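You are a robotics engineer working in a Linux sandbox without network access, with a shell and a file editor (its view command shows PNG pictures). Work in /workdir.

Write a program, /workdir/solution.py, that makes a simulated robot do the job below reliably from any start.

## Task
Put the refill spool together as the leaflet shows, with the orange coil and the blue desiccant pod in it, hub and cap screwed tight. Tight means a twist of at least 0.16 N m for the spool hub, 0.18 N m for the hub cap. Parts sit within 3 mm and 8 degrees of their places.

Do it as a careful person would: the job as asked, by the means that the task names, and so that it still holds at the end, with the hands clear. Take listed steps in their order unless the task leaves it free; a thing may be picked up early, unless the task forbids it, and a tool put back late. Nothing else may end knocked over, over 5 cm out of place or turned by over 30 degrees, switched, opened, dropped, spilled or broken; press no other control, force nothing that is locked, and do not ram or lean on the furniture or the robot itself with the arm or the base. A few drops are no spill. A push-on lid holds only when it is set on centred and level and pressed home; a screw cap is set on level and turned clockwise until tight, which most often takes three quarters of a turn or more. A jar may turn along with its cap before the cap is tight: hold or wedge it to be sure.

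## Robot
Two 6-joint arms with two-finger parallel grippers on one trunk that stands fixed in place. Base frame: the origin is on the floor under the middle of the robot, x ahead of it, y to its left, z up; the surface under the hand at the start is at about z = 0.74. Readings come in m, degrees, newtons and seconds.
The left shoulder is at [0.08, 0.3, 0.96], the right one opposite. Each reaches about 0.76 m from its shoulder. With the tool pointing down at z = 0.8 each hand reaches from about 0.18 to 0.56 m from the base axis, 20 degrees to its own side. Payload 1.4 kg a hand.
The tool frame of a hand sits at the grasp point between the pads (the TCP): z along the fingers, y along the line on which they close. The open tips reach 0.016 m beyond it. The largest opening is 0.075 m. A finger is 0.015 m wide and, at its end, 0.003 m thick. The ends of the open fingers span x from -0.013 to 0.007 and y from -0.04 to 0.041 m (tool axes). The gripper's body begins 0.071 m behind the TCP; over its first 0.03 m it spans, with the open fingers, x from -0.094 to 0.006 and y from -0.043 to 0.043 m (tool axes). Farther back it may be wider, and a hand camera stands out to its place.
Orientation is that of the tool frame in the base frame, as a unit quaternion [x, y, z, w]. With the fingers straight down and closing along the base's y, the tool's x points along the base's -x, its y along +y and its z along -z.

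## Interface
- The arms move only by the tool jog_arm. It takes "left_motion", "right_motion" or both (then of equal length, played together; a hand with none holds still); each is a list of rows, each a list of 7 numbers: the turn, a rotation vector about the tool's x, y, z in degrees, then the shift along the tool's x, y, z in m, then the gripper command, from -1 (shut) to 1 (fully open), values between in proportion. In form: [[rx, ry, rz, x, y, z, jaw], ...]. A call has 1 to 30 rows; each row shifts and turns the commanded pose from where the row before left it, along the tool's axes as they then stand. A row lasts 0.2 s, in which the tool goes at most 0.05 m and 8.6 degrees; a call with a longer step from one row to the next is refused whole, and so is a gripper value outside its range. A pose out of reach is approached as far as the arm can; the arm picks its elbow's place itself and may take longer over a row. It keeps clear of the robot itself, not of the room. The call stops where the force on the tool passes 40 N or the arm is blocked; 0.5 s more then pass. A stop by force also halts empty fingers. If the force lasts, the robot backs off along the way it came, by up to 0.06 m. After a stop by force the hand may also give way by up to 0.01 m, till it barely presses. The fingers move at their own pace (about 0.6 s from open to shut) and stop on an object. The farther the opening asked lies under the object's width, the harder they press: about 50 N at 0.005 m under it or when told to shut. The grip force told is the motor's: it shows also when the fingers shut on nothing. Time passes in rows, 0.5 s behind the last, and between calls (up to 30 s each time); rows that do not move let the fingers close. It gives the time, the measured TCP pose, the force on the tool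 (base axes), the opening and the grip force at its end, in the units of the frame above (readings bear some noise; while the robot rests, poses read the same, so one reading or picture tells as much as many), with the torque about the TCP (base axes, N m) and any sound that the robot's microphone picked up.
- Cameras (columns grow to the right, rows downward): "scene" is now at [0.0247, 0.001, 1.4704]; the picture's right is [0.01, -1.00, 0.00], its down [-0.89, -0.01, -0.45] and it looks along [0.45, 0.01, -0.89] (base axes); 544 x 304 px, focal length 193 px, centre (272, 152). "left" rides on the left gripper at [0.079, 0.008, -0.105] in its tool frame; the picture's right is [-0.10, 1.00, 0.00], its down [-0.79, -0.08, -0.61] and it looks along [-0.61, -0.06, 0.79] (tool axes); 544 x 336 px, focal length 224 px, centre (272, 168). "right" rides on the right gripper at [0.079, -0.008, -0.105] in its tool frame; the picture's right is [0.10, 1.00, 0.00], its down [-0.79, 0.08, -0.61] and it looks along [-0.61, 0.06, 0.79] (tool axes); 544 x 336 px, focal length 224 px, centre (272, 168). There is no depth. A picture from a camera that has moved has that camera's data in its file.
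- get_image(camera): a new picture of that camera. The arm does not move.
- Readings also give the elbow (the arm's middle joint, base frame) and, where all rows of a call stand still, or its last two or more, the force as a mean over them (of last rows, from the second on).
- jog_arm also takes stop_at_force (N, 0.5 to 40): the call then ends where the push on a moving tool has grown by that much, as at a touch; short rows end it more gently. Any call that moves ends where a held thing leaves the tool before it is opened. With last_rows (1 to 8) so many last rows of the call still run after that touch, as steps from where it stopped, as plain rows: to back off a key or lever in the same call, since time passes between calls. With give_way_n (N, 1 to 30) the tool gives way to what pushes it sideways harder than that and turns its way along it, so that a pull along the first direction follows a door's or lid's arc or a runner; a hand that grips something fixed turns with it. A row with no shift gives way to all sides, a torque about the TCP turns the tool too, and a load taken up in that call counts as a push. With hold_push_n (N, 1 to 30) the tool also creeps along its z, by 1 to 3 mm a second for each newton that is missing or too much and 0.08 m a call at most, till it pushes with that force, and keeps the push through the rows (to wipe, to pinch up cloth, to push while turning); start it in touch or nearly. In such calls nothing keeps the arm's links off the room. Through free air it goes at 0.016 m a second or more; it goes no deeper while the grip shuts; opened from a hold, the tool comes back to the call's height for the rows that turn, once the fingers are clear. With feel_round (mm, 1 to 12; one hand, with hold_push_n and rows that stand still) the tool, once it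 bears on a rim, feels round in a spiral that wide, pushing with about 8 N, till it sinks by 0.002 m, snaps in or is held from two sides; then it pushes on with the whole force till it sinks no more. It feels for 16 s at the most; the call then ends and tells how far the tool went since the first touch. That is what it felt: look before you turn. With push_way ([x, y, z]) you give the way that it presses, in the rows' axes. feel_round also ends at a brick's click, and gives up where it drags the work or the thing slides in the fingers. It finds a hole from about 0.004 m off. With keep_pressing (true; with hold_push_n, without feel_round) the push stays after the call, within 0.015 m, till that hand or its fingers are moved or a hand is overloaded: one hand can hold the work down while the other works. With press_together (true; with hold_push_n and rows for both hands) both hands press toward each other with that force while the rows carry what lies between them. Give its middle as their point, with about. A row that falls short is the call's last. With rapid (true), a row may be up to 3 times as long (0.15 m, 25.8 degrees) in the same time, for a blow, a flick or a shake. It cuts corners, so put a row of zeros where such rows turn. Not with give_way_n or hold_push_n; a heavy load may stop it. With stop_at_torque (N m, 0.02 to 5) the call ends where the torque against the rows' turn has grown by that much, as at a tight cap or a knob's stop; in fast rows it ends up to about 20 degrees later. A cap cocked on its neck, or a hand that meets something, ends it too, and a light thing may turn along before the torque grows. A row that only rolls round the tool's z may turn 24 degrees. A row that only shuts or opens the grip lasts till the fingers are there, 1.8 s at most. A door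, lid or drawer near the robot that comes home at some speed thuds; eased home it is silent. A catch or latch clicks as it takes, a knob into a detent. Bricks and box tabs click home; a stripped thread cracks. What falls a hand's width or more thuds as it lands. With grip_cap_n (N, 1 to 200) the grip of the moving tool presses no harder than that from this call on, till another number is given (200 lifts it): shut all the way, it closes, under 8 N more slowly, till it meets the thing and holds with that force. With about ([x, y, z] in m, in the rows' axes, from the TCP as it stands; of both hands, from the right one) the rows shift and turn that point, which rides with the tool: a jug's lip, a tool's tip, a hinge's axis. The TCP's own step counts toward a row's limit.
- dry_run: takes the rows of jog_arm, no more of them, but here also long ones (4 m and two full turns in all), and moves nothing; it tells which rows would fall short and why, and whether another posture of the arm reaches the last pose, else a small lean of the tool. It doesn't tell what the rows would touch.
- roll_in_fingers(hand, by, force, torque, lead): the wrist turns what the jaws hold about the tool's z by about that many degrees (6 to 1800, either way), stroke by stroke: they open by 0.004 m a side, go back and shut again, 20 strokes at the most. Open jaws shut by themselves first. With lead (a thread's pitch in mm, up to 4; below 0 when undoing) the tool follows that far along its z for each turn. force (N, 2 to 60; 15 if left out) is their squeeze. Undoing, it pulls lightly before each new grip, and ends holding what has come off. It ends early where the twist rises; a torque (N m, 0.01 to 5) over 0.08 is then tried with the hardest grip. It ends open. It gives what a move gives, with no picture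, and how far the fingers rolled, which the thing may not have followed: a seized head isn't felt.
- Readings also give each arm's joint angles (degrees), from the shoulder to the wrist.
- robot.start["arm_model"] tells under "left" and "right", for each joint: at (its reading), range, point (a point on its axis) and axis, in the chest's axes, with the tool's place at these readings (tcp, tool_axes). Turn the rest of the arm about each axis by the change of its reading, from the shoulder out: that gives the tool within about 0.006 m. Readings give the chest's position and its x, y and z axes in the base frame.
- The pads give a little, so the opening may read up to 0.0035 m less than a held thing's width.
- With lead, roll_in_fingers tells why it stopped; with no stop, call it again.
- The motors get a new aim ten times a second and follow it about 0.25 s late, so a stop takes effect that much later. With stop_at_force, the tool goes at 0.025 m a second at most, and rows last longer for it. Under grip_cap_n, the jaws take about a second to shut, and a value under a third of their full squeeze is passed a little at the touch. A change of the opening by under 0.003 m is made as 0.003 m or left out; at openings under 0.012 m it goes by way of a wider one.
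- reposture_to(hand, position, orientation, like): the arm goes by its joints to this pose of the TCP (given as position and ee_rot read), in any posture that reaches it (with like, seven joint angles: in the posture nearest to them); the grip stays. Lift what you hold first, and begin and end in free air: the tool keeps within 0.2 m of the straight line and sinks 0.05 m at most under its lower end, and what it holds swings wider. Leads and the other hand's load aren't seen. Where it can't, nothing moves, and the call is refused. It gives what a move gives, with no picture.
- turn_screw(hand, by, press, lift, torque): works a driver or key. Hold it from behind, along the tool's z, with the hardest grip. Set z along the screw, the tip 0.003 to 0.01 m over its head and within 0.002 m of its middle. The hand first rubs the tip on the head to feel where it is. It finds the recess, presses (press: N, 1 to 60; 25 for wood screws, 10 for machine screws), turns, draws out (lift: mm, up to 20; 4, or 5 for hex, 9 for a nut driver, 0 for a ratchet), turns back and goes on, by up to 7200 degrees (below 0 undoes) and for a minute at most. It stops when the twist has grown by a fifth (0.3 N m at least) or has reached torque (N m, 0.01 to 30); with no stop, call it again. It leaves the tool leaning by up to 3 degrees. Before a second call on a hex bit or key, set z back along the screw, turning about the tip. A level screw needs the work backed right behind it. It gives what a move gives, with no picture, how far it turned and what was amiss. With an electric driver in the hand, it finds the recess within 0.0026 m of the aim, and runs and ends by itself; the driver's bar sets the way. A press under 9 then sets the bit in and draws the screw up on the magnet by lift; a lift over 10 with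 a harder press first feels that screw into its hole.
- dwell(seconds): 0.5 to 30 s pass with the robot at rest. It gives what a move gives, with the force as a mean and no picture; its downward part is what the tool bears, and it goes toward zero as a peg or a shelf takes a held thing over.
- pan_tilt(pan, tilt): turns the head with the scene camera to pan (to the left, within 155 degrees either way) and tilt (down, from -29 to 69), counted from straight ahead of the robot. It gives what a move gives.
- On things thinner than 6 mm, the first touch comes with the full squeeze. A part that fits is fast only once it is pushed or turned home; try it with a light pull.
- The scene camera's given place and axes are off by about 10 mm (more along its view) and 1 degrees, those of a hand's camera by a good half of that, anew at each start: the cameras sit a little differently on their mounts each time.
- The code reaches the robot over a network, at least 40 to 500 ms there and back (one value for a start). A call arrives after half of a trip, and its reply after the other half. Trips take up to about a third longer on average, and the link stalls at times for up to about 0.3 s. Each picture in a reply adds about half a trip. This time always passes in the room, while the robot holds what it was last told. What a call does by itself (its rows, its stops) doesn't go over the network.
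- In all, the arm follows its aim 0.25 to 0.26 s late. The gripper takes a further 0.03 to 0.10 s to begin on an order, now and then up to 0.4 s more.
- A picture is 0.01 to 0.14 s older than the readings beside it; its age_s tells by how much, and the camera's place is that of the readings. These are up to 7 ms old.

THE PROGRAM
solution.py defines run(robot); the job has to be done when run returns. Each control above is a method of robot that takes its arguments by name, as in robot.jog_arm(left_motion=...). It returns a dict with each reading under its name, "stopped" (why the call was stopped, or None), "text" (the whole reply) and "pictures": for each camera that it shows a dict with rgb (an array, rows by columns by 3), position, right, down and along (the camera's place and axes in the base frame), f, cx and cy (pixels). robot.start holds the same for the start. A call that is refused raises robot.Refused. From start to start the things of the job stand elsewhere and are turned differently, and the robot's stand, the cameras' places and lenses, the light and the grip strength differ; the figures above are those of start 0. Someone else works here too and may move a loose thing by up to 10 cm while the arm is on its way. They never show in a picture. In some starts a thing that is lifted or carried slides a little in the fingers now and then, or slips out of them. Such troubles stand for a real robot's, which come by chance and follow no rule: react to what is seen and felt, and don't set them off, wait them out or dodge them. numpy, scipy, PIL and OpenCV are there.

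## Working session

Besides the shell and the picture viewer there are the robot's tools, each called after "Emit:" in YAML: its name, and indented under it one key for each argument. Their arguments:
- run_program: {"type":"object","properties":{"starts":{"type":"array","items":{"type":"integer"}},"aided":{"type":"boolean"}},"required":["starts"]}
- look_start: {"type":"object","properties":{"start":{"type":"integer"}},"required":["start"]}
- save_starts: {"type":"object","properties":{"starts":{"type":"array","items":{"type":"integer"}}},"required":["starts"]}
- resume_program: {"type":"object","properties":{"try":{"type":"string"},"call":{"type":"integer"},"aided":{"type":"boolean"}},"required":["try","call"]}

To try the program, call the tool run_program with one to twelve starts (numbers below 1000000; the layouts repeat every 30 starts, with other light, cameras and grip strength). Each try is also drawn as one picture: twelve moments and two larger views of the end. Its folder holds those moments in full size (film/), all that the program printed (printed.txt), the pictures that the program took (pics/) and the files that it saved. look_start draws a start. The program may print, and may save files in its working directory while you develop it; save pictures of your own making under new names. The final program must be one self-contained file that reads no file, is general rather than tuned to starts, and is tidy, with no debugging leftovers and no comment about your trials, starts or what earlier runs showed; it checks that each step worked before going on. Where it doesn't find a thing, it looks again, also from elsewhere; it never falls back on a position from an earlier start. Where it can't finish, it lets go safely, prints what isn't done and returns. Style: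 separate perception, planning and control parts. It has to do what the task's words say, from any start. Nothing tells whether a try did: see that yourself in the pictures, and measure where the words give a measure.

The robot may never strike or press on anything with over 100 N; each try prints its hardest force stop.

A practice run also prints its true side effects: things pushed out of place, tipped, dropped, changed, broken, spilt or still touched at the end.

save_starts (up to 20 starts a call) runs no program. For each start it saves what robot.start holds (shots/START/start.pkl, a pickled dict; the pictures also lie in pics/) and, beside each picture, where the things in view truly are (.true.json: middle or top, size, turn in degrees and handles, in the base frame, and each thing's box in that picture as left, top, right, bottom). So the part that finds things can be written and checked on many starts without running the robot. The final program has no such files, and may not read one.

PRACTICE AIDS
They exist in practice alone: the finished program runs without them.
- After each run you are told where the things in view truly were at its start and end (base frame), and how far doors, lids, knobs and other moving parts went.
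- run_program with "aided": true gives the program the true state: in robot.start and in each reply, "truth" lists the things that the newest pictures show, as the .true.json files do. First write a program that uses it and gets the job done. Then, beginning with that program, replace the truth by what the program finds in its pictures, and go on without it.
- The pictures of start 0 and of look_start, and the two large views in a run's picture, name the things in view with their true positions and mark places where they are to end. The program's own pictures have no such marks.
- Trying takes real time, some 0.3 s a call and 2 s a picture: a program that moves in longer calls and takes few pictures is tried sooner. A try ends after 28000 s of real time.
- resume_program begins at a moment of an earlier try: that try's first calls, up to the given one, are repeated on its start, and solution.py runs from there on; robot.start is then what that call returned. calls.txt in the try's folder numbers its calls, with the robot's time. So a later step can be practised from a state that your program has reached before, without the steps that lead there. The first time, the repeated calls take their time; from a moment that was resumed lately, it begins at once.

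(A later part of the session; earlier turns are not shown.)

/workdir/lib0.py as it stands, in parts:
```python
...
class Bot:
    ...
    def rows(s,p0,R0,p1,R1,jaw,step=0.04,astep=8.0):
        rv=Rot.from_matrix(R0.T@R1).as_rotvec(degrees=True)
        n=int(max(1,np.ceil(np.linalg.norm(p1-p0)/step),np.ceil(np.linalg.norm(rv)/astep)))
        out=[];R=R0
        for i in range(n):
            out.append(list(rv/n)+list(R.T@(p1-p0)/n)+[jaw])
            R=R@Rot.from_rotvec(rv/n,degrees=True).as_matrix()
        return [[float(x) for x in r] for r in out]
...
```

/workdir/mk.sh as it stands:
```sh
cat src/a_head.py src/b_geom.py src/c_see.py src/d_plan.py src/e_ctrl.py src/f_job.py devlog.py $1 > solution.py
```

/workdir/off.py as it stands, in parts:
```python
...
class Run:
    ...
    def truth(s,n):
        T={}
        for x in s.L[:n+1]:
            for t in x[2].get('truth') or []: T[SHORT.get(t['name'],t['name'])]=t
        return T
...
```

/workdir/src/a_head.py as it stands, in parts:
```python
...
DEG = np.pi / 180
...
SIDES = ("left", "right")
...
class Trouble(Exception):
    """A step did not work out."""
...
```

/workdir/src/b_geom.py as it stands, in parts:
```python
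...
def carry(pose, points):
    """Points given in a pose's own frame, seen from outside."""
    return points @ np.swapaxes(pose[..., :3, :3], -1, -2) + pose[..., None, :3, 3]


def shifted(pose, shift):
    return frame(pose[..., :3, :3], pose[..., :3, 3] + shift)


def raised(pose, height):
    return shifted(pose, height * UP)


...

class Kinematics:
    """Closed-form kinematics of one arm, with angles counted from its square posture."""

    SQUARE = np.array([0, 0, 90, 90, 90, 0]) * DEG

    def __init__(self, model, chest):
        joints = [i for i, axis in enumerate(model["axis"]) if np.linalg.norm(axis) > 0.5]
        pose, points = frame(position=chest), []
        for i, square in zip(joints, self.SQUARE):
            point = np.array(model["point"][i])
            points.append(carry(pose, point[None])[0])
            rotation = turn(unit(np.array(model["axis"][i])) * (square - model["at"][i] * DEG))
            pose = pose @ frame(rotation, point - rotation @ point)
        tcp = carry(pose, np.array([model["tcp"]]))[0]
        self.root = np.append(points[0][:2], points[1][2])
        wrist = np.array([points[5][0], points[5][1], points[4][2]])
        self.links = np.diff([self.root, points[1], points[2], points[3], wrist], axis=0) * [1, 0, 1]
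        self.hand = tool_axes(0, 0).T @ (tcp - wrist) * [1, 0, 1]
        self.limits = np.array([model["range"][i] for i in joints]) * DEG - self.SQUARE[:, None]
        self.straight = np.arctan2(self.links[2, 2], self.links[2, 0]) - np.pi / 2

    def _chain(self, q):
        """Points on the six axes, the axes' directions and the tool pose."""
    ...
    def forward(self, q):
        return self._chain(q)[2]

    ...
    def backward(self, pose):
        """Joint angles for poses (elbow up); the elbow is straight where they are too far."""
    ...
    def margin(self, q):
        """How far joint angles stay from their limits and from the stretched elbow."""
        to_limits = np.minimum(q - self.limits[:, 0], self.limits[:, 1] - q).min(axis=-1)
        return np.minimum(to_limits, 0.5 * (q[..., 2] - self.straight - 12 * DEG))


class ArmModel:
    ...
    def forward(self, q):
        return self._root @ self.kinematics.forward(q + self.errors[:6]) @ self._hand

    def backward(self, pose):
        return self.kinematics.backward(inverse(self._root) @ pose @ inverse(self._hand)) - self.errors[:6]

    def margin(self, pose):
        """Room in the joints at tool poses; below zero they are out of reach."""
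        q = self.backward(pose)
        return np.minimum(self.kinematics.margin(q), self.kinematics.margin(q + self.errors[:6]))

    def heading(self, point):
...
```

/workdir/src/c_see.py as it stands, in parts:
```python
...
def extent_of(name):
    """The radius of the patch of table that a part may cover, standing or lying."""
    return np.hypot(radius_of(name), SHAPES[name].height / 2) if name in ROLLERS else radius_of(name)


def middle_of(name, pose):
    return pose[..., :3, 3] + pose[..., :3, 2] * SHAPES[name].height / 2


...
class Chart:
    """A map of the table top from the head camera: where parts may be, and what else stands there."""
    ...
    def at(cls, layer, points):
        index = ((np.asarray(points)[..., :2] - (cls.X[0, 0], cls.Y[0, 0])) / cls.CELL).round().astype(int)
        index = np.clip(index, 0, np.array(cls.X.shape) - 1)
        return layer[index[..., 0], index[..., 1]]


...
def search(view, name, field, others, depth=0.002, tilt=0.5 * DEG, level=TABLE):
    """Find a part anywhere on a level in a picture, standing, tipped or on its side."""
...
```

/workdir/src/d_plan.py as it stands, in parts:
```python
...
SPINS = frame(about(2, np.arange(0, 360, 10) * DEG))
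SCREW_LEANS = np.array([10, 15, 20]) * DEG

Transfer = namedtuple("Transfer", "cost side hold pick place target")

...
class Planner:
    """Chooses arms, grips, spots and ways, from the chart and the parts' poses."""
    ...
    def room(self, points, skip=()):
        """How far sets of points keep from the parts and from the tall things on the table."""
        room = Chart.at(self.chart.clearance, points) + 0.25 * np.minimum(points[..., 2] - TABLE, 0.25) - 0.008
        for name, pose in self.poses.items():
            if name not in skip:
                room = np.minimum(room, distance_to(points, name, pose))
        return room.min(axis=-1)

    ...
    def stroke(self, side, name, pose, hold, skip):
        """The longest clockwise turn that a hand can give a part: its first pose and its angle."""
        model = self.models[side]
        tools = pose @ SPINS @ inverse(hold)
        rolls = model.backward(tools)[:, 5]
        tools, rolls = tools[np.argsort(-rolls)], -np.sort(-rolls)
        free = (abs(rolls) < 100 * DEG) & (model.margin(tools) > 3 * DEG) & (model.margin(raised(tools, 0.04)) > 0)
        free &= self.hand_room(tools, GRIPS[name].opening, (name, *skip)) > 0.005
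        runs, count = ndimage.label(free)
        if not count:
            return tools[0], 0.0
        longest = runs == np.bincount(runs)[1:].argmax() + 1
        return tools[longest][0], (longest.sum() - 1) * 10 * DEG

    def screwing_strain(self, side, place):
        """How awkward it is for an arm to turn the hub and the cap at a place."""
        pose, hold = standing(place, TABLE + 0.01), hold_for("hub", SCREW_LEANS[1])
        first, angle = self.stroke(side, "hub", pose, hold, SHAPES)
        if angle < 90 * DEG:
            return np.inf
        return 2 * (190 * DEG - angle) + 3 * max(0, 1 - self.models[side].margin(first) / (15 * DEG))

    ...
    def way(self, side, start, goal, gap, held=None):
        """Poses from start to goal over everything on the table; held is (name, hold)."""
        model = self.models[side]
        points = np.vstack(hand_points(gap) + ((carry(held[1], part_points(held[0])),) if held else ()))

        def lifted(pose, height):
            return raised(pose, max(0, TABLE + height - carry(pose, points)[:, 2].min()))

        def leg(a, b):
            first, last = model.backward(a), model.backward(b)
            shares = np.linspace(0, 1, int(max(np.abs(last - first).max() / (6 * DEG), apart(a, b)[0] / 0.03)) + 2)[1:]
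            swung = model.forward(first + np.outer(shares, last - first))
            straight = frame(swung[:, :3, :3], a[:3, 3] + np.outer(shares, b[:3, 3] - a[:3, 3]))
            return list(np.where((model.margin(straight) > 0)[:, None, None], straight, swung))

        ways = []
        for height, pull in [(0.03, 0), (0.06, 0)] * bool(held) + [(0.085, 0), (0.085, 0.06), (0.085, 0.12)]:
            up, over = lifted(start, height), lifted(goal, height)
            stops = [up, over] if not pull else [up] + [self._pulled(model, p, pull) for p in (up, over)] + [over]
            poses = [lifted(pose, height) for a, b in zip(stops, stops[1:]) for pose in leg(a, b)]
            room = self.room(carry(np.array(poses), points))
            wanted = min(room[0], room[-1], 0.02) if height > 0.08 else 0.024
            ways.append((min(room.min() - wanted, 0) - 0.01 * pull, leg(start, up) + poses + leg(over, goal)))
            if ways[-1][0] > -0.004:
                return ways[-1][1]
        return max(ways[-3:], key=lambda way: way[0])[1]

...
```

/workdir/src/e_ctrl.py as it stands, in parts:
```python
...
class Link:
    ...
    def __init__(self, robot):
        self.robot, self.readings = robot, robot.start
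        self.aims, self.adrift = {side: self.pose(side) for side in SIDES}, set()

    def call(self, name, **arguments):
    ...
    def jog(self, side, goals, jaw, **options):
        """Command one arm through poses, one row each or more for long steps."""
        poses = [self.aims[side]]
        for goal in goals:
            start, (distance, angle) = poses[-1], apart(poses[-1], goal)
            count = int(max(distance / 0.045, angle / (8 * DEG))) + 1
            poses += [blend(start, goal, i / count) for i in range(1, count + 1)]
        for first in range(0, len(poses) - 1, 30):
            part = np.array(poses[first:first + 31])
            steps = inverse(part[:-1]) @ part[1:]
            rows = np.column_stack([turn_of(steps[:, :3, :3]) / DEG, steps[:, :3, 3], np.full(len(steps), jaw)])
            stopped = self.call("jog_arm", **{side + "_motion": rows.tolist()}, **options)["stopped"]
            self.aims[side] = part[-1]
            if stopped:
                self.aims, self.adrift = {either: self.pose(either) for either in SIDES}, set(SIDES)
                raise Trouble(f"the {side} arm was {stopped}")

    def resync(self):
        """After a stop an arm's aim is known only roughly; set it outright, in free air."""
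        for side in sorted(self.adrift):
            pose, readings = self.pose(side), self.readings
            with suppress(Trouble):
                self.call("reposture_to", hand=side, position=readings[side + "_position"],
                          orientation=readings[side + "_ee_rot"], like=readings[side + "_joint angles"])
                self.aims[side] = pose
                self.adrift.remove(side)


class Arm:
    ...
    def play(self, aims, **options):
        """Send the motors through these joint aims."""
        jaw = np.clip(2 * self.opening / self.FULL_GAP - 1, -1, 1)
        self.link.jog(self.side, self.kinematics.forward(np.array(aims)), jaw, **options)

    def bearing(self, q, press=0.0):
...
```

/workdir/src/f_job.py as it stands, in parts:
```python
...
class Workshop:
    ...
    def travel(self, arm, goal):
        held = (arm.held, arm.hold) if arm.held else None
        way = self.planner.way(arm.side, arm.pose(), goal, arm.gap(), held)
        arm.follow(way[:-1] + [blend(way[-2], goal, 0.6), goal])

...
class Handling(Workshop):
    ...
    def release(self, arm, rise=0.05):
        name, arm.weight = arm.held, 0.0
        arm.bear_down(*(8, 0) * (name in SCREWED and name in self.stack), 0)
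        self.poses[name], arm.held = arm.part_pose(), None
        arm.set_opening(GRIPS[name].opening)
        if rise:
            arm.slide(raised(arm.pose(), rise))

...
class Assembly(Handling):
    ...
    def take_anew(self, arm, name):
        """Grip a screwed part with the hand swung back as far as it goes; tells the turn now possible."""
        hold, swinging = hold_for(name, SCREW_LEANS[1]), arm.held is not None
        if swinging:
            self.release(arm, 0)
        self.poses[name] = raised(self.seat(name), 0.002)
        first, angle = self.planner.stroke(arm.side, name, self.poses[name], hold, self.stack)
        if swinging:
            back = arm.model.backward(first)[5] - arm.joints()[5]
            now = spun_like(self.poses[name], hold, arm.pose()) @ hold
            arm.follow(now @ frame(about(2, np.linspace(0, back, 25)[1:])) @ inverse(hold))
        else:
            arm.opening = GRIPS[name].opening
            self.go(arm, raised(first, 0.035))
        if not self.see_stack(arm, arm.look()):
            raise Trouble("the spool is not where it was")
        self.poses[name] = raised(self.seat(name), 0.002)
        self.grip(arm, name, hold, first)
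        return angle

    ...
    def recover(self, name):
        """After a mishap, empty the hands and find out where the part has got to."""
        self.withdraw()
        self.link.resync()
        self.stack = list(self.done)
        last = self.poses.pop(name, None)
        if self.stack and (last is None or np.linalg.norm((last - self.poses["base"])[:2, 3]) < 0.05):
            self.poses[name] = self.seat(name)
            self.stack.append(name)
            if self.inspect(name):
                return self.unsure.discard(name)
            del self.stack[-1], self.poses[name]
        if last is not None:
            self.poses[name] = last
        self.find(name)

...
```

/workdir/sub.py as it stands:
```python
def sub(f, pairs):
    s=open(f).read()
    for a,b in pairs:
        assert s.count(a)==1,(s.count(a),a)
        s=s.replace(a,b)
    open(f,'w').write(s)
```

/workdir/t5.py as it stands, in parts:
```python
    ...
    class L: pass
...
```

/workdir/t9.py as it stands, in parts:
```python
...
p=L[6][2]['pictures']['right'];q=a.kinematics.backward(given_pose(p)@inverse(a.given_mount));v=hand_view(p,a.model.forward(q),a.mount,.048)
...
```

```bash
cd /workdir; python3 - <<'E'
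from sub import sub
sub('src/b_geom.py',[('''class Kinematics:
''','''def body_room(tools):
    """How far the hand keeps from the robot's own crossbar and shoulders, at tool poses."""
    camera = np.mgrid[0.057:0.101:2j, -0.028:0.028:2j, -0.127:-0.085:2j].reshape(3, -1).T
    gripper = np.mgrid[-0.094:0.006:2j, -0.05:0.05:2j, -0.2:-0.071:3j].reshape(3, -1).T
    x, y, z = np.moveaxis(carry(tools, np.vstack([camera, gripper, (0, -0.04, 0.016), (0, 0.04, 0.016)])), -1, 0)
    crossbar = np.linalg.norm(np.maximum([x - 0.16, abs(y) - 0.46, z - 0.87], 0), axis=0) - 0.025
    shoulders = np.linalg.norm([x - 0.07, abs(y) - 0.3, np.maximum(z - 1, 0)], axis=0) - 0.075
    return np.minimum(crossbar, shoulders).min(axis=-1)


class Kinematics:
'''),
('''        self.straight = np.arctan2(self.links[2, 2], self.links[2, 0]) - np.pi / 2
''','''        self.straight = np.arctan2(self.links[2, 2], self.links[2, 0]) - np.pi / 2
        self.limits[2, 0] = max(self.limits[2, 0], self.straight + 8 * DEG)
'''),
('''        """Room in the joints at tool poses; below zero they are out of reach."""
        q = self.backward(pose)
        return np.minimum(self.kinematics.margin(q), self.kinematics.margin(q + self.errors[:6]))
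''','''        """Room in the joints, or to the body at 0.4 degrees a millimetre; below zero a pose is out of reach."""
        q = self.backward(pose)
        return np.min([self.kinematics.margin(q), self.kinematics.margin(q + self.errors[:6]),
                       400 * DEG * body_room(self.kinematics.forward(q))], axis=0)
''')])
sub('src/e_ctrl.py',[('''        self.aims, self.adrift = {side: self.pose(side) for side in SIDES}, set()
''','''        self.aims = {side: self.pose(side) for side in SIDES}
'''),
('''            stopped = self.call("jog_arm", **{side + "_motion": rows.tolist()}, **options)["stopped"]
            self.aims[side] = part[-1]
            if stopped:
                self.aims, self.adrift = {either: self.pose(either) for either in SIDES}, set(SIDES)
                raise Trouble(f"the {side} arm was {stopped}")

    def resync(self):
        """After a stop an arm's aim is known only roughly; set it outright, in free air."""
        for side in sorted(self.adrift):
            pose, readings = self.pose(side), self.readings
            with suppress(Trouble):
                self.call("reposture_to", hand=side, position=readings[side + "_position"],
                          orientation=readings[side + "_ee_rot"], like=readings[side + "_joint angles"])
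                self.aims[side] = pose
                self.adrift.remove(side)
''','''            reply = self.call("jog_arm", **{side + "_motion": rows.tolist()}, **options)
            self.aims[side] = part[-1]
            if reply["stopped"] or "out of reach" in reply["text"]:
                for either in SIDES:
                    self.aims[either] = self.pose(either)
                    self.resync(either)
                raise Trouble(f"the {side} arm was {reply['stopped'] or 'at the end of its reach'}")

    def resync(self, side):
        """The robot's aim creeps away from the one kept here; set both to where the arm is."""
        pose, readings = self.pose(side), self.readings
        with suppress(Trouble):
            self.call("reposture_to", hand=side, position=readings[side + "_position"],
                      orientation=readings[side + "_ee_rot"], like=readings[side + "_joint angles"])
            self.aims[side] = pose
'''),
('''        self.link.jog(self.side, self.kinematics.forward(np.array(aims)), jaw, **options)
''','''        aims = np.clip(aims, *(self.kinematics.limits + [DEG, -DEG]).T)
        self.link.jog(self.side, self.kinematics.forward(aims), jaw, **options)
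''')])
sub('src/f_job.py',[('''        self.link.resync()
''',''),
('''        held = (arm.held, arm.hold) if arm.held else None
        way =''','''        self.link.resync(arm.side)
        held = (arm.held, arm.hold) if arm.held else None
        way ='''),
('''            self.release(arm, 0)
''','''            self.release(arm, 0)
            self.link.resync(arm.side)
''')])
sub('src/d_plan.py',[('''        free = (abs(rolls) < 100 * DEG) & (model.margin(tools) > 3 * DEG) & (model.margin(raised(tools, 0.04)) > 0)
''','''        free = (abs(rolls) < 100 * DEG) & (model.margin(tools) > 3 * DEG) & (model.margin(raised(tools, 0.04)) > 0)
        free &= body_room(shifted(tools, PRESSED)) > 0
'''),
('''SCREW_LEANS = np.array([10, 15, 20]) * DEG
''','''SCREW_LEANS = np.array([10, 15, 20]) * DEG
PRESSED = (-0.025, 0, -0.03)  # where the motors aim, from the tool, under a firm push
'''),
('''            ways.append((min(room.min() - wanted, 0) - 0.01 * pull, leg(start, up) + poses + leg(over, goal)))
''','''            lacking = min(room.min() - wanted, body_room(np.array(poses)).min(), 0)
            ways.append((lacking - 0.01 * pull, leg(start, up) + poses + leg(over, goal)))
''')])
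E
cat > t19.py <<'E'
from off import *
import time
R=Run(sys.argv[1]);w=R.w
st=R.L[0][2];T=R.truth(0)
for s,a in w['arms'].items(): a['kinematics'].limits[2,0]=a['kinematics'].straight+8*DEG
poses=dict(w['poses'])
P=Planner({s:a['model'] for s,a in w['arms'].items()},w['chart'],poses)
print({k:p[:2,3].round(3) for k,p in poses.items()})
ys=np.arange(0.48,-0.49,-0.06)
print('     ',' '.join('%9.2f'%y for y in ys))
for x in np.arange(0.62,0.27,-0.02):
    print('%.2f '%x,' '.join('%4.1f|%4.1f'%(P.screwing_strain('left',(x,y)),P.screwing_strain('right',(x,y))) for y in ys))
print()
for x in np.arange(0.62,0.27,-0.02):
    print('%.2f '%x,' '.join('%4.0f|%4.0f'%(1000*Chart.at(w['chart'].room,(x,y)),1000*min(np.linalg.norm(np.array([x,y])-middle_of(o,p)[:2])-extent_of(o) for o,p in poses.items() if o!='base')) for y in ys))
E
python3 t19.py 036_start28
```

```text
{'cap': array([ 0.45, -0.1 ]), 'base': array([ 0.64, -0.17]), 'flange': array([ 0.57, -0.39]), 'hub': array([0.54, 0.25]), 'pod': array([ 0.51, -0.18]), 'coil': array([0.58, 0.09])}
           0.48      0.42      0.36      0.30      0.24      0.18      0.12      0.06      0.00     -0.06     -0.12     -0.18     -0.24     -0.30     -0.36     -0.42     -0.48
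0.62   inf| inf  inf| inf  inf| inf  inf| inf  inf| inf  inf| inf  inf| inf  inf| inf  inf| inf  inf| inf  inf| inf  inf| inf  inf| inf  inf| inf  inf| inf  inf| inf  inf| inf
0.60   inf| inf  inf| inf  inf| inf  inf| inf  inf| inf  inf| inf  inf| inf  inf| inf  inf| inf  inf| inf  inf| inf  inf| inf  inf| inf  inf| inf  inf| inf  inf| inf  inf| inf
0.58   inf| inf  4.3| inf  2.3| inf  1.9| inf  2.5| inf  4.3| inf  inf| inf  inf| inf  inf| inf  inf| inf  inf| inf  inf| inf  inf| 4.3  inf| 3.5  inf| 4.0  inf| inf  inf| inf
0.56   3.9| inf  1.2| inf  0.3| inf  0.0| inf  0.5| inf  1.2| inf  4.0| inf  inf| inf  inf| inf  inf| inf  inf| inf  inf| 2.6  inf| 1.6  inf| 1.2  inf| 1.3  inf| 2.4  inf| inf
0.54   1.2| inf  0.0| inf  0.0| inf  0.0| inf  0.0| inf  0.0| inf  1.0| inf  5.2| inf  inf| inf  inf| inf  inf| 2.6  inf| 0.7  inf| 0.3  inf| 0.0  inf| 0.0  inf| 0.9  inf| 2.1
0.52   0.3| inf  0.0| inf  0.0| inf  0.0| inf  0.0| inf  0.0| inf  0.0| inf  1.9| inf  inf| inf  inf| 3.5  inf| 0.7  inf| 0.0  inf| 0.3  inf| 0.0  inf| 0.0  inf| 0.0  inf| 0.7
0.50   0.0| inf  0.0| inf  0.0| inf  0.0| inf  0.0| inf  0.0| inf  0.0| inf  0.6| inf  4.4| inf  inf| 1.4  inf| 0.0  inf| 0.0  inf| 0.3  inf| 0.0  inf| 0.0  inf| 0.0  inf| 0.0
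0.48   0.0| inf  0.0| inf  0.0| inf  0.0| inf  0.3| inf  0.0| inf  0.0| inf  0.0| inf  1.6| 3.1  inf| 0.1  inf| 0.0  inf| 0.3  inf| 0.0  inf| 0.0  inf| 0.0  inf| 0.0  inf| 0.3
0.46   0.0| inf  0.0| inf  0.0| inf  0.0| inf  0.3| inf  0.0| inf  0.0| inf  0.0| inf  0.4| 1.3  inf| 0.0  inf| 0.0  inf| 0.3  inf| 0.0  inf| 0.0  inf| 0.0  inf| 0.0  inf| 0.3
0.44   0.0| inf  0.0| inf  0.0| inf  0.0| inf  0.3| inf  0.0| inf  0.0| inf  0.0| 4.1  0.3| 0.2  2.9| 0.0  inf| 0.0  inf| 0.3  inf| 0.0  inf| 0.0  inf| 0.0  inf| 0.0  inf| 0.0
0.42   0.0| inf  0.0| inf  0.0| inf  0.0| inf  0.3| inf  0.3| inf  0.0| inf  0.0| 1.8  0.0| 0.0  1.1| 0.0  inf| 0.3  inf| 0.0  inf| 0.0  inf| 0.0  inf| 0.0  inf| 0.0  inf| 0.0
0.40   0.0| inf  0.0| inf  0.0| inf  0.0| inf  0.0| inf  0.3| inf  0.3| inf  0.0| 1.0  0.0| 0.0  0.1| 0.0  inf| 0.3  inf| 0.0  inf| 0.0  inf| 0.0  inf| 0.0  inf| 0.0  inf| 0.0
0.38   0.0| inf  0.3| inf  0.3| inf  0.0| inf  0.0| inf  0.0| inf  0.3| 4.8  0.0| 0.0  0.0| 0.0  0.3| 0.3  4.1| 0.0  inf| 0.0  inf| 0.0  inf| 0.0  inf| 0.0  inf| 0.0  inf| 0.0
0.36   0.3| inf  0.3| inf  0.3| inf  0.0| inf  0.0| inf  0.0| inf  0.0| 3.1  0.3| 0.0  0.0| 0.0  0.0| 0.0  2.1| 0.0  inf| 0.0  inf| 0.0  inf| 0.0  inf| 0.0  inf| 0.0  inf| 0.0
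0.34   3.5| inf  inf| inf  inf| inf  inf| inf  inf| inf  inf| inf  3.6| 4.2  3.3| 2.8  3.4| 3.1  3.0| 3.1  3.0| 3.5  inf| inf  inf| inf  inf| inf  inf| inf  inf| inf  inf| inf
0.32   inf| inf  inf| inf  inf| inf  inf| inf  inf| inf  inf| inf  inf| 3.6  4.2| 3.1  4.2| 3.1  3.9| 3.5  3.9| inf  inf| inf  inf| inf  inf| inf  inf| inf  inf| inf  inf| inf
0.30   inf| inf  inf| inf  inf| inf  inf| inf  inf| inf  inf| inf  inf| 3.5  inf| inf  inf| inf  inf| inf  3.5| inf  inf| inf  inf| inf  inf| inf  inf| inf  inf| inf  inf| inf
0.28   inf| inf  inf| inf  inf| inf  inf| inf  inf| inf  inf| inf  inf| inf  inf| inf  inf| inf  inf| inf  inf| inf  inf| inf  inf| inf  inf| inf  inf| inf  inf| inf  inf| inf

0.62   180| 209  224| 154  224| 102  228|  62  213|  49  178|  37  143| -11  122|  -7  120|  44  120| 101  120|  97  129|  81  141|  93  154|  37  167| -10  190| -12  204|  34
0.60   180| 203  204| 146  204|  91  208|  45  208|  30  194|  31  161| -25  142| -19  140|  38  140|  98  140|  80  148|  61  161|  79  174|  30  186| -25  208| -27  204|  26
0.58   180| 199  184| 140  184|  83  188|  31  188|  10  188|  30  179| -30  162| -23  160|  37  160|  97  160|  65  168|  41  180|  62  192|  26  192| -33  192| -37  192|  23
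0.56   164| 196  164| 136  164|  77  168|  20  168|  -9  168|  33  168| -22  168| -16  168|  40  172|  95  172|  51  172|  21  172|  48  172|  27  172| -31  172| -34  172|  24
0.54   144| 195  144| 135  144|  75  148|  15  148| -22  148|  38  148|  -6  148|  -2  148|  46  152|  76  152|  40  152|   1  152|  37  152|  32  152| -19  152| -22  152|  29
0.52   124| 195  124| 136  124|  76  128|  18  128| -13  128|  40  128|  11  128|  15  128|  56  132|  58  132|  34  132| -19  132|  31  132|  41  132|  -3  132|  -5  132|  38
0.50   104| 198  104| 139  104|  81  108|  28  108|   6  108|  47  108|  30  108|  33  108|  68  112|  40  112|  34  112| -19  112|  31  112|  52  112|  15  112|  13  112|  49
0.48    84| 202   84| 144   84|  89   88|  42   88|  25   88|  58   88|  49   88|  52   88|  77   92|  25   92|  17   92|   1   92|  37   92|  66   92|  33   92|  32   92|  63
0.46    64| 208   64| 152   64| 100   68|  58   68|  45   68|  72   68|  69   68|  71   68|  73   72|  14   72|   3   72|  21   72|  48   72|  81   72|  53   72|  52   72|  78
0.44    44| 215   44| 161   45| 112   48|  75   48|  65   48|  87   48|  89   48|  90   49|  72   52|  12   52|  -1   52|  41   52|  63   52|  97   52|  72   52|  71   52|  95
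0.42    24| 223   24| 172   25| 126   28|  94   28|  85   28| 104   28| 108   28| 110   29|  75   32|  20   32|  10   32|  61   32|  79   32| 114   32|  91   32|  91   32| 112
0.40     4| 233    4| 184    8| 142    8| 112    8| 104    8| 121    8| 128    8| 129   11|  82   12|  33   12|  26   12|  70   12|  96   12| 131   12| 111   12| 110   12| 129
0.38     0| 244    0| 197    0| 158    0| 131    0| 124    0| 139    0| 148    0| 145    0|  92    0|  50    0|  45    0|  81    0| 114    0| 147    0| 131    0| 130    0| 147
0.36     0| 256    0| 211    0| 174    0| 150    0| 144    0| 158    0| 168    0| 153    0| 104    0|  68    0|  64    0|  95    0| 132    0| 162    0| 151    0| 150    0| 166
0.34     0| 268    0| 226    0| 192    0| 170    0| 164    0| 176    0| 188    0| 164    0| 118    0|  87    0|  83    0| 110    0| 151    0| 179    0| 170    0| 170    0| 184
0.32     0| 282    0| 242    0| 209    0| 189    0| 184    0| 195    0| 207    0| 176    0| 133    0| 106    0| 103    0| 126    0| 166    0| 195    0| 190    0| 190    0| 203
0.30     0| 296    0| 258    0| 228    0| 209    0| 204    0| 214    0| 227    0| 189    0| 150    0| 125    0| 123    0| 143    0| 180    0| 212    0| 210    0| 210    0| 222
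0.28     0| 311    0| 274    0| 246    0| 228    0| 224    0| 234    0| 247    0| 203    0| 167    0| 145    0| 142    0| 161    0| 194    0| 230    0| 230    0| 230    0| 241
```

```bash
cd /workdir; grep -vE "^[0-9]+ [0-9]+s (run) " runs/036_start14/out.txt | awk '($1>225 && $1<290) || ($1>425 && $1<510)' | cut -c1-170; grep -vE "^[0-9]+ [0-9]+s (run) " runs/036_start13/out.txt | awk '($1>400 && $1<600)' | cut -c1-170
```

```text
228 446s sight base s0.90 n53 [-8.   6.7  0.6  0.1  0.1] at [377.8  85.1 750.1] err [-7.  1.  2.] tilt 0
228 446s sight coil s0.87 n90 [-7.8  7.   1.6  0.   0.2] at [377.7  84.7 762.3] err [-7.  1.  1.] tilt 0
228 446s sight hub s0.81 n95 [-2.7  8.7 -0.8 -0.2  0.2] at [379.4  87.3 776.2] err [-6.  3. -1.] tilt 0
234 455s grip hub [-0.8   1.36 -5.5 ] 0.0377 55.7
252 493s sight base s0.92 n56 [-4.1  7.4 -0.   0.1  0. ] at [373.7  92.5 749.6] err [-6.  2.  2.] tilt 0
252 493s sight coil s0.88 n94 [-4.5  7.5  1.3  0.   0.2] at [373.2  92.2 762. ] err [-6.  1.  1.] tilt 0
252 493s sight hub s0.83 n95 [-0.2  7.7 -1.8 -0.3  0.2] at [374.7  93.9 775.2] err [-5.  4. -1.] tilt 0
258 503s grip hub [-3.24  1.82 -8.36] 0.0374 56.0
273 531s sight base none
273 531s sight coil none
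273 531s sight hub s0.14 n14 [ 0.5 -0.7 -1.1 -0.   0.1] at [368.6  98.7 775.9] err [  9. -14.   1.] tilt 0
273 531s TROUBLE the spool is not where it was
278 546s sight base s0.09 n8 [-4.9  6.7 -1.8  0.  -0. ] at [368.8  99.2 747.8] err [  9. -13.  -0.] tilt 0
278 546s sight coil s0.19 n23 [-9.2  7.9 -1.2 -0.1  0.1] at [364.  100.  759.5] err [  3. -12.  -1.] tilt 0
278 546s sight coil SOUGHT s0.89 n114 [-18.5  19.5   1.6   0.1   0.1] at [354.7 111.6 762.3] err [-6. -0.  1.] tilt 0
278 546s sight base s0.88 n51 [-0.2 -0.5  1.   0.   0. ] at [354.4 111.1 749.5] err [-6. -1.  1.] tilt 0
278 546s sight coil s0.80 n102 [-0.1 -0.   1.6  0.   0. ] at [354.6 111.6 762.3] err [-6. -0.  1.] tilt 0
278 546s sight hub SEAT s0.83 n91 [ 0.5 -2.  -1.2 -0.4  1.4] at [355.6 109.6 773.8] err [-4. -2. -1.] tilt 0
280 551s sight base s0.93 n52 [-0.5  2.2  0.8  0.   0.1] at [354.  113.2 749.3] err [-6.  1.  1.] tilt 0
280 551s sight coil s0.93 n125 [-0.3  1.1  1.5  0.1  0.1] at [354.3 112.6 762.2] err [-7.  1.  1.] tilt 0
280 551s sight hub s0.88 n99 [ 0.8  3.  -3.2 -0.2  0.1] at [355.3 114.5 773.8] err [-5.  3. -1.] tilt 0
286 561s grip hub [-0.55  0.61 -6.9 ] 0.0374 55.9
436 861s hook cap -1 [ 1.66 -0.09 -2.77] [ 0.33 -0.5  -3.69] depth [-0.03  0.25  6.33]
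437 863s in cap 56.2087
451 887s sight base s0.95 n35 [-3.1  1.   1.   0.   0. ] at [348.4 117.7 749.5] err [-6.  2.  1.] tilt 0
451 887s sight coil s0.67 n14 [-2.9  1.3  0.1 -0.  -0. ] at [349.1 117.3 760.8] err [-6.  1. -0.] tilt 0
451 887s sight hub none
451 887s sight flange s0.83 n63 [-3.5  0.1  1.3  0.   0.1] at [348.1 116.9 785.3] err [-6.  1.  1.] tilt 0
451 887s sight cap s0.93 n79 [-3.   0.8  3.7  0.2  0.1] at [348.6 117.3 806.2] err [-5.  1.  1.] tilt 0
457 896s grip cap [-1.67  0.54 -8.62] 0.0488 56.3
475 934s sight base none
475 934s sight coil none
475 934s sight hub none
475 934s sight flange none
475 934s sight cap s0.07 n5 [ 0.3 -0.2 -0.2 -0.  -0. ] at [348.6 116.9 802.3] err [  6. -11.  -2.] tilt 0
475 934s TROUBLE the spool is not where it was
480 949s sight base s0.26 n20 [-7.9  9.2 -0.4 -0.  -0. ] at [340.5 126.9 748.1] err [-4. -1.  0.] tilt 0
480 949s sight coil none
480 949s sight hub none
480 949s sight flange s0.60 n88 [-10.7  10.7   0.8  -0.2  -0.4] at [337.3 127.7 784.8] err [-6. -0.  1.] tilt 0
480 949s sight flange SOUGHT s0.76 n93 [-10.4  10.6   1.1   0.1   0.1] at [337.7 127.5 785.1] err [-5. -1.  1.] tilt 0
480 949s sight base s0.53 n32 [ 0.8 -0.6  0.1  0.  -0. ] at [338.6 126.9 748.6] err [-5. -1.  1.] tilt 0
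480 949s sight coil s0.55 n11 [0.8 0.2 0.  0.  0. ] at [338.5 127.7 760.7] err [-5. -0. -0.] tilt 0
480 949s sight hub none
480 949s sight flange s0.80 n94 [ 0. -0.  1.  0.  0.] at [337.7 127.5 785. ] err [-5. -1.  1.] tilt 0
480 949s sight cap SEAT s0.93 n78 [ 0.2  0.2  5.2  0.5 -0.7] at [337.7 127.6 805.7] err [-6. -0.  2.] tilt 0
482 955s sight base s1.00 n25 [-1.1  1.4  0.5 -0.   0. ] at [336.6 128.9 749. ] err [-7.  1.  1.] tilt 0
482 955s sight coil none
482 955s sight hub none
482 955s sight flange s0.94 n98 [-1.4  1.1  1.1  0.   0.2] at [336.3 128.5 785.1] err [-7.  1.  1.] tilt 0
482 955s sight cap s1.00 n83 [-0.9  0.7  2.9  0.1  0. ] at [336.8 128.1 805.4] err [-7.  0.  1.] tilt 0
488 965s grip cap [-2.67  0.76 -7.42] 0.0488 55.4
506 1004s sight base none
506 1004s sight coil none
506 1004s sight hub none
506 1004s sight flange none
506 1004s sight cap s0.07 n6 [-1.4  2.9  0.1  0.   0. ] at [335.1 131.5 802.6] err [ 0. -5. -0.] tilt 0
506 1004s TROUBLE the spool is not where it was
402 801s sight cap s1.00 n83 [-0.  -0.9  0.9  0.1 -0.1] at [ 369.1 -144.5  750.1] err [-5. -2.  0.] tilt 0
405 807s grip cap [-0.96 -0.21  0.05] 0.049 56.7
407 809s hold cap  s1.00 n57 [-0.2 -0.3 -0.6  0.5 -0.9] at [ 370.7 -144.6  780.7] err [-4. -4. -0.] tilt 0
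409 814s hold cap  s1.00 n56 [-0.9 -0.1  0.6 -0.2  0.5] at [335.2 129.1 841.1] err [-4. -3.  3.] tilt 1
409 814s sight base none
409 814s sight coil none
409 814s sight hub s0.87 n48 [ 0.2  3.9  2.6 -0.   0.1] at [336.1 131.1 777.6] err [-4. -2.  3.] tilt 0
409 814s sight flange s1.00 n79 [0.4 3.9 4.3 0.3 0.5] at [335.9 130.9 788.3] err [-4. -2.  4.] tilt 0
420 839s hook cap 1 [-0.4  -1.23 -0.74] [ 0.01  0.64 -0.84] depth [-0.41 -1.08  4.39]
423 844s hold cap  s1.00 n56 [-0.2  0.1  0.2  0.2 -0. ] at [333.7 130.9 831.9] err [-5. -2.  4.] tilt 1
423 844s sight base s1.00 n20 [-1.6 -0.6  0.5 -0.   0. ] at [333.7 131.2 753.5] err [-5. -1.  5.] tilt 0
423 844s sight coil none
423 844s sight hub s0.91 n32 [-1.9  0.   3.3  0.   0.1] at [334.2 131.1 778.3] err [-5. -1.  3.] tilt 0
423 844s sight flange s0.97 n92 [-1.9 -0.4  4.9  0.4  0.2] at [334.  130.5 788.9] err [-6. -1.  5.] tilt 0
433 868s hook cap -1 [-0.23 -0.4  -0.5 ] [-0.46 -0.31 -1.3 ] depth [-0.02 -1.31  3.99]
436 874s hold cap  s1.00 n56 [ 0.  -0.   0.  -0.  -0.2] at [332.3 130.9 835.3] err [-6. -2.  4.] tilt 1
436 874s sight base s0.81 n13 [-3.  -2.5  0.5 -0.   0. ] at [330.3 129.2 753.4] err [-6. -1.  5.] tilt 0
436 874s sight coil none
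436 874s sight hub s0.94 n45 [-3.4 -2.4  3.3 -0.1 -0. ] at [330.7 128.8 778.3] err [-5. -1.  3.] tilt 0
436 874s sight flange s0.90 n94 [-3.8 -2.   4.5  0.3  0.4] at [330.2 128.5 788.5] err [-6. -1.  4.] tilt 0
447 899s hook cap 1 [-0.75 -0.03 -0.7 ] [-0.25 -0.38 -0.71] depth [-1.99 -0.83  4.52]
448 901s in cap 57.4764
461 924s sight base s0.73 n22 [-0.3 -3.7 -0.3  0.   0. ] at [329.5 125.7 752.6] err [-6. -4.  5.] tilt 0
461 924s sight coil none
461 924s sight hub none
461 924s sight flange s0.66 n60 [ 0.1 -3.4  4.3  0.4  0.4] at [330.3 125.1 788.3] err [-6. -4.  4.] tilt 0
461 924s sight cap s0.90 n74 [ 0.9 -3.5  6.   0.2  0.2] at [331.2 125.  808.5] err [-5. -5.  4.] tilt 0
467 934s grip cap [1.59 3.22 3.22] 0.049 56.2
473 941s tight -0.0943 cap [334. 126. 805.] y7.0 t0 base [335. 126. 748.] y-22.0 t0
474 942s tight -0.0707 cap [334. 126. 805.] y3.0 t0 base [334. 126. 748.] y-22.0 t0
475 944s tight -0.0661 cap [334. 126. 805.] y-1.0 t0 base [334. 126. 748.] y-22.0 t0
476 945s tight -0.06 cap [334. 126. 805.] y-5.0 t0 base [334. 126. 748.] y-22.0 t0
477 946s tight -0.0715 cap [334. 125. 804.] y-9.0 t0 base [334. 126. 748.] y-22.0 t0
478 948s tight -0.1087 cap [334. 125. 804.] y-13.0 t0 base [334. 125. 748.] y-23.0 t0
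479 949s tight -0.1228 cap [334. 125. 804.] y-17.0 t0 base [334. 125. 748.] y-23.0 t0
480 951s tight -0.0705 cap [334. 125. 804.] y-21.0 t0 base [334. 125. 748.] y-23.0 t0
481 952s tight -0.0889 cap [333. 125. 804.] y-25.0 t0 base [334. 125. 748.] y-23.0 t0
482 954s tight -0.0189 cap [334. 125. 804.] y-29.0 t0 base [334. 125. 748.] y-23.0 t0
483 955s tight -0.068 cap [333. 124. 804.] y-33.0 t0 base [333. 125. 748.] y-23.0 t0
484 956s tight -0.0499 cap [333. 124. 804.] y-36.0 t0 base [333. 124. 748.] y-23.0 t0
485 958s tight -0.0481 cap [333. 124. 804.] y-41.0 t0 base [333. 124. 748.] y-23.0 t0
486 959s tight -0.0297 cap [333. 124. 804.] y-45.0 t0 base [333. 124. 748.] y-23.0 t0
487 961s tight -0.0396 cap [333. 124. 804.] y-49.0 t0 base [333. 124. 748.] y-23.0 t0
488 962s tight -0.047 cap [333. 124. 804.] y-53.0 t0 base [333. 124. 748.] y-23.0 t0
489 964s tight -0.0166 cap [333. 124. 804.] y-57.0 t0 base [333. 124. 748.] y-23.0 t0
495 975s sight base s0.75 n21 [-3.6 -6.1  0.  -0.   0. ] at [326.6 119.9 753. ] err [-6. -4.  5.] tilt 0
495 975s sight coil none
495 975s sight hub none
495 975s sight flange s0.53 n56 [-3.3 -6.1  4.4  0.4  0.4] at [327.  118.9 788.4] err [-6. -5.  4.] tilt 0
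495 975s sight cap s0.94 n65 [-3.  -6.   5.5  0.2  0.2] at [327.7 119.  808. ] err [-5. -5.  4.] tilt 0
495 975s TROUBLE the spool is not where it was
501 995s sight base s0.95 n60 [-2.5 -6.4 -1.7 -0.1 -0.1] at [327.8 119.6 751.2] err [-5. -4.  3.] tilt 0
501 995s sight coil none
501 995s sight hub none
501 995s sight flange s0.77 n97 [-2.9 -5.8  2.5  0.1 -0.1] at [327.4 119.3 786.5] err [-6. -5.  3.] tilt 0
501 995s sight cap SEAT s0.84 n70 [-0.9  1.1  6.9  0.3  0.3] at [327.1 120.  807.4] err [-6. -4.  3.] tilt 0
503 1001s sight base s1.00 n39 [-0.8 -0.7 -0.7  0.  -0. ] at [327.  118.9 752.3] err [-6. -5.  4.] tilt 0
503 1001s sight coil s0.82 n14 [-1.4  0.6  0.1 -0.   0. ] at [326.9 118.3 760.8] err [-6. -5. -0.] tilt 0
503 1001s sight hub none
503 1001s sight flange s0.89 n97 [-0.9 -1.2  3.1  0.3  0. ] at [326.5 118.  787.1] err [-7. -6.  3.] tilt 0
503 1001s sight cap s0.96 n80 [-1.4 -1.1  5.2  0.   0. ] at [326.6 117.8 807.7] err [-6. -6.  4.] tilt 0
507 1008s grip cap [-0.   -0.69  1.02] 0.049 57.0
525 1042s sight base s0.98 n57 [-2.1 -0.8 -1.8  0.1 -0.1] at [324.9 118.1 751.2] err [-5. -5.  3.] tilt 0
525 1042s sight coil s0.88 n23 [-2.5  0.9  0.7 -0.   0. ] at [324.8 117.6 761.4] err [-5. -5.  0.] tilt 0
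525 1042s sight hub none
525 1042s sight flange s0.98 n80 [-1.9 -0.8  2.8  0.4  0. ] at [324.6 117.2 786.8] err [-5. -6.  3.] tilt 0
525 1042s sight cap s0.98 n83 [-2.4 -0.9  3.2  0.1  0.1] at [324.7 117.1 805.7] err [-5. -6.  3.] tilt 0
531 1052s grip cap [-0.78 -0.31 -0.52] 0.049 56.7
549 1086s sight base s0.98 n56 [-2.2 -0.9 -1.9  0.1 -0.1] at [322.7 117.1 751.1] err [-5. -5.  3.] tilt 0
549 1086s sight coil s0.85 n23 [-2.6  0.7  0.8 -0.   0. ] at [322.5 116.6 761.5] err [-5. -5.  0.] tilt 0
549 1086s sight hub none
549 1086s sight flange s0.98 n80 [-2.2 -1.   2.8  0.3 -0. ] at [322.4 116.2 786.8] err [-6. -6.  3.] tilt 0
549 1086s sight cap s0.95 n81 [-2.6 -1.   2.   0.   0.1] at [322.4 116.2 804.5] err [-6. -6.  2.] tilt 0
553 1093s grip cap [ 0.46 -0.65  0.64] 0.049 57.1
571 1127s sight base s0.93 n52 [-5.3  0.4 -1.6  0.1 -0. ] at [317.4 117.6 751.3] err [-6. -4.  3.] tilt 0
571 1127s sight coil s0.81 n22 [-5.2  2.1  0.6 -0.   0. ] at [317.6 117.  761.3] err [-5. -5.  0.] tilt 0
571 1127s sight hub none
571 1127s sight flange s0.80 n73 [-5.   0.4  3.   0.3  0.1] at [317.3 116.6 787. ] err [-6. -5.  3.] tilt 0
571 1127s sight cap s0.94 n78 [-5.4  0.5  0.9  0.   0.1] at [317.3 116.7 803.4] err [-6. -5.  3.] tilt 0
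576 1135s grip cap [ 0.13 -0.48  0.19] 0.049 57.3
586 1147s tight 0.234 cap [320. 123. 800.] y72.0 t0 base [320. 123. 748.] y-35.0 t0
587 1148s tight 0.2936 cap [320. 123. 800.] y68.0 t0 base [320. 123. 748.] y-35.0 t0
588 1150s tight 0.382 cap [320. 123. 800.] y65.0 t0 base [320. 123. 748.] y-36.0 t0
589 1151s tight 0.3914 cap [318. 124. 800.] y61.0 t0 base [318. 124. 748.] y-37.0 t0
595 1158s sight base s0.83 n30 [-4.2  2.  -0.1  0.  -0. ] at [313.2 119.5 752.9] err [-5. -4.  5.] tilt 0
595 1158s sight coil none
595 1158s sight hub none
595 1158s sight flange s0.85 n102 [-4.3  2.4  2.8  0.2  0.2] at [313.  119.  786.8] err [-5. -4.  3.] tilt 0
595 1158s sight cap SEAT s1.00 n81 [-0.7  0.4  3.3  0.3  0.2] at [312.6 119.1 803.8] err [-5. -5.  4.] tilt 0
595 1158s DUMP cap
595 1158s DONE cap base [318. 124. 748.] y-38.0 t0 coil [318. 123. 761.] y-102.0 t0 hub [318. 124. 775.] y-82.0 t0 pod [319. 123. 782.] y-25.0 t0 flange [318. 123. 784.] 
```

```bash
cd /workdir; cat > t20.py <<'E'
import glob,re,sys,numpy as np
np.set_printoptions(precision=1,suppress=True)
rows=[]
for d in sorted(glob.glob('runs/'+sys.argv[1])):
    hold=None;seen={}
    for l in open(d+'/out.txt'):
        w=l.split()
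        if len(w)<4: continue
        m=re.search(r'\[([^\]]*)\] at \[(.*?)\] err \[(.*?)\]',l)
        if w[2]=='hold' and m: hold=float(m[3].split()[2]);n=w[0]; seen={} if w[3]!='flange' else seen
        if w[2]=='sight' and m and float(re.search(r' s(\d\S+)',l)[1])>.62 and w[3] in('base','coil','flange','hub'): seen[w[3]]=float(m[1].split()[2])
        if w[2]=='hook':
            dz=float(l.split('depth')[1].strip(' []\n').split()[2])
            rows.append((w[3],d[9:],hold,dict(seen),dz))
for r in sorted(rows,key=lambda r:r[0]): print(r[0],r[1],'held err',r[2],r[3],'depth',r[4],'true depth %.1f'%(r[4]+r[2]))
E
python3 t20.py '03[56]*' | grep -v start17 | cut -c1-150
```

```text
cap start0 held err 1.0 {'base': 0.1, 'hub': 1.9, 'flange': 1.5} depth -0.38 true depth 0.6
cap start0 held err 1.0 {'base': 0.4, 'hub': 2.0, 'flange': 1.3} depth 6.12 true depth 7.1
cap start10 held err 0.0 {'base': 0.2, 'hub': 1.2, 'flange': 0.7} depth 6.44 true depth 6.4
cap start11 held err -0.0 {'base': 0.4, 'hub': -0.3, 'flange': 0.7} depth 7.46 true depth 7.5
cap start12 held err 1.0 {'base': 0.2, 'coil': 0.2, 'hub': 0.9, 'flange': 2.1} depth 7.14 true depth 8.1
cap start2 held err 1.0 {'hub': 1.6, 'flange': 1.1} depth 6.41 true depth 7.4
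cap start3 held err 2.0 {'base': -0.1, 'hub': 1.3, 'flange': 2.5} depth 5.84 true depth 7.8
cap start4 held err 0.0 {'hub': 0.6, 'flange': 1.1} depth 5.83 true depth 5.8
cap start9 held err -0.0 {'base': 0.1, 'hub': 1.0, 'flange': 0.9} depth 6.6 true depth 6.6
cap start13 held err 3.0 {'hub': 2.6, 'flange': 4.3} depth 4.39 true depth 7.4
cap start13 held err 4.0 {'base': 0.5, 'hub': 3.3, 'flange': 4.9} depth 3.99 true depth 8.0
cap start13 held err 4.0 {'base': 0.5, 'hub': 3.3, 'flange': 4.5} depth 4.52 true depth 8.5
cap start14 held err -0.0 {'hub': 1.2, 'flange': 1.0} depth -0.31 true depth -0.3
cap start14 held err -0.0 {'hub': 1.6, 'flange': 1.1} depth 6.33 true depth 6.3
cap start15 held err 1.0 {'base': -0.2, 'hub': 1.2, 'flange': 1.8} depth 5.38 true depth 6.4
cap start16 held err 0.0 {'base': 0.8, 'hub': 1.0, 'flange': 1.5} depth 7.97 true depth 8.0
cap start18 held err 1.0 {'base': 0.2, 'hub': 0.9, 'flange': 1.7} depth 6.2 true depth 7.2
cap start25 held err 1.0 {'base': 1.0, 'coil': 0.1, 'hub': 1.5, 'flange': 1.8} depth 6.55 true depth 7.5
flange start0 held err 1.0 {'coil': 2.1, 'hub': 0.7, 'flange': 0.6, 'base': 1.0} depth 12.49 true depth 13.5
flange start10 held err 1.0 {'base': 0.3, 'coil': 2.0, 'hub': 0.5, 'flange': 0.4} depth 9.89 true depth 10.9
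flange start11 held err 3.0 {'base': 0.2, 'coil': 2.8, 'hub': -0.8, 'flange': 0.3} depth 9.58 true depth 12.6
flange start12 held err 1.0 {'base': 0.4, 'coil': 2.5, 'hub': 0.9, 'flange': 0.4} depth 10.86 true depth 11.9
flange start2 held err 2.0 {'coil': 1.8, 'hub': 0.8, 'flange': -0.0, 'base': 0.0} depth 11.75 true depth 13.8
flange start3 held err 5.0 {'base': -0.5, 'coil': 4.6, 'hub': -1.4, 'flange': 0.1} depth 8.54 true depth 13.5
flange start4 held err 1.0 {'base': -0.3, 'coil': 1.6, 'hub': -0.5, 'flange': 0.7} depth 10.52 true depth 11.5
flange start9 held err 3.0 {'base': 1.1, 'coil': 3.5, 'hub': 2.1, 'flange': 0.4} depth 9.18 true depth 12.2
flange start13 held err 5.0 {'base': -0.3, 'coil': 4.8, 'hub': 2.4, 'flange': 0.1} depth 9.15 true depth 14.2
flange start14 held err 1.0 {'coil': 1.6, 'hub': -0.2, 'flange': 0.0, 'base': 0.2} depth 8.97 true depth 10.0
flange start15 held err 2.0 {'base': 0.0, 'coil': 2.5, 'hub': 0.2, 'flange': 0.2} depth 10.62 true depth 12.6
flange start18 held err 2.0 {'base': 0.4, 'coil': 2.5, 'hub': 0.5, 'flange': 0.1} depth 10.51 true depth 12.5
flange start25 held err 2.0 {'base': 1.4, 'coil': 2.6, 'hub': 1.2, 'flange': 0.4} depth 10.65 true depth 12.7
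hub start0 held err 1.0 {'base': 1.0, 'coil': 1.6} depth 10.87 true depth 11.9
hub start10 held err 1.0 {'base': 1.7, 'coil': 2.5} depth 10.57 true depth 11.6
hub start11 held err -0.0 {'base': 0.1, 'coil': 1.2} depth 0.52 true depth 0.5
hub start11 held err -0.0 {'base': -0.1, 'coil': 0.9} depth 1.17 true depth 1.2
hub start11 held err 0.0 {'base': 0.1, 'coil': 1.0} depth 13.05 true depth 13.1
hub start12 held err 6.0 {'base': 0.4, 'coil': 2.3} depth 11.83 true depth 17.8
hub start2 held err 3.0 {'base': 0.9, 'coil': 1.4} depth 10.01 true depth 13.0
hub start3 held err 2.0 {'base': -2.4, 'coil': 3.1} depth 10.98 true depth 13.0
hub start4 held err -0.0 {'base': -0.6, 'coil': 1.5} depth 10.53 true depth 10.5
hub start9 held err -0.0 {'base': 0.0, 'coil': 1.4} depth 14.76 true depth 14.8
hub start13 held err 1.0 {'base': -1.5, 'coil': 3.2} depth 12.96 true depth 14.0
hub start14 held err 0.0 {'base': 0.4, 'coil': 2.0} depth 8.28 true depth 8.3
hub start15 held err 1.0 {'base': -0.3, 'coil': 2.0} depth 11.35 true depth 12.3
hub start16 held err -0.0 {'base': 1.1, 'coil': 1.5} depth 10.86 true depth 10.9
hub start18 held err 0.0 {'base': -0.8, 'coil': 1.8} depth 8.2 true depth 8.2
hub start19 held err 1.0 {'base': -0.2, 'coil': 1.0} depth 9.13 true depth 10.1
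hub start25 held err -0.0 {'base': 0.7, 'coil': 1.4} depth 9.84 true depth 9.8
pod start0 held err 2.0 {'coil': 2.0, 'hub': 0.2} depth 12.41 true depth 14.4
pod start10 held err 3.0 {'base': 1.3, 'coil': 2.1, 'hub': 0.4} depth 10.34 true depth 13.3
pod start11 held err 2.0 {'base': -0.2, 'coil': 1.2, 'hub': -0.5} depth 7.76 true depth 9.8
pod start12 held err 2.0 {'base': -0.4, 'coil': 1.3, 'hub': -0.5} depth 11.16 true depth 13.2
pod start2 held err 6.0 {'base': 1.0, 'coil': 1.7, 'hub': 0.2} depth -3.33 true depth 2.7
pod start2 held err 2.0 {'coil': 1.4, 'hub': 0.8} depth 10.96 true depth 13.0
pod start3 held err 6.0 {'base': -1.9, 'coil': 3.4, 'hub': 1.6} depth -4.11 true depth 1.9
pod start3 held err 4.0 {'base': -2.0, 'coil': 2.9, 'hub': 0.8} depth 11.09 true depth 15.1
pod start4 held err 1.0 {'base': -0.3, 'coil': 1.9, 'hub': 0.2} depth 10.06 true depth 11.1
pod start9 held err 1.0 {'base': -0.2, 'coil': 2.1, 'hub': 0.2} depth 9.13 true depth 10.1
pod start13 held err 4.0 {'base': -0.9, 'coil': 3.6, 'hub': 1.4} depth 12.35 true depth 16.4
pod start14 held err 0.0 {'coil': 0.8, 'hub': -1.0} depth 10.86 true depth 10.9
pod start15 held err 2.0 {'base': -0.2, 'coil': 2.8, 'hub': 0.6} depth 12.67 true depth 14.7
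pod start16 held err 4.0 {'base': 1.1, 'coil': 1.9, 'hub': 0.5} depth 11.9 true depth 15.9
pod start18 held err 2.0 {'base': -0.2, 'coil': 2.5, 'hub': 0.4} depth 10.88 true depth 12.9
pod start25 held err 3.0 {'base': 1.4, 'coil': 2.5, 'hub': 0.5} depth -1.56 true depth 1.4
pod start25 held err 3.0 {'base': 1.3, 'coil': 2.3, 'hub': -0.0} depth 14.9 true depth 17.9
```

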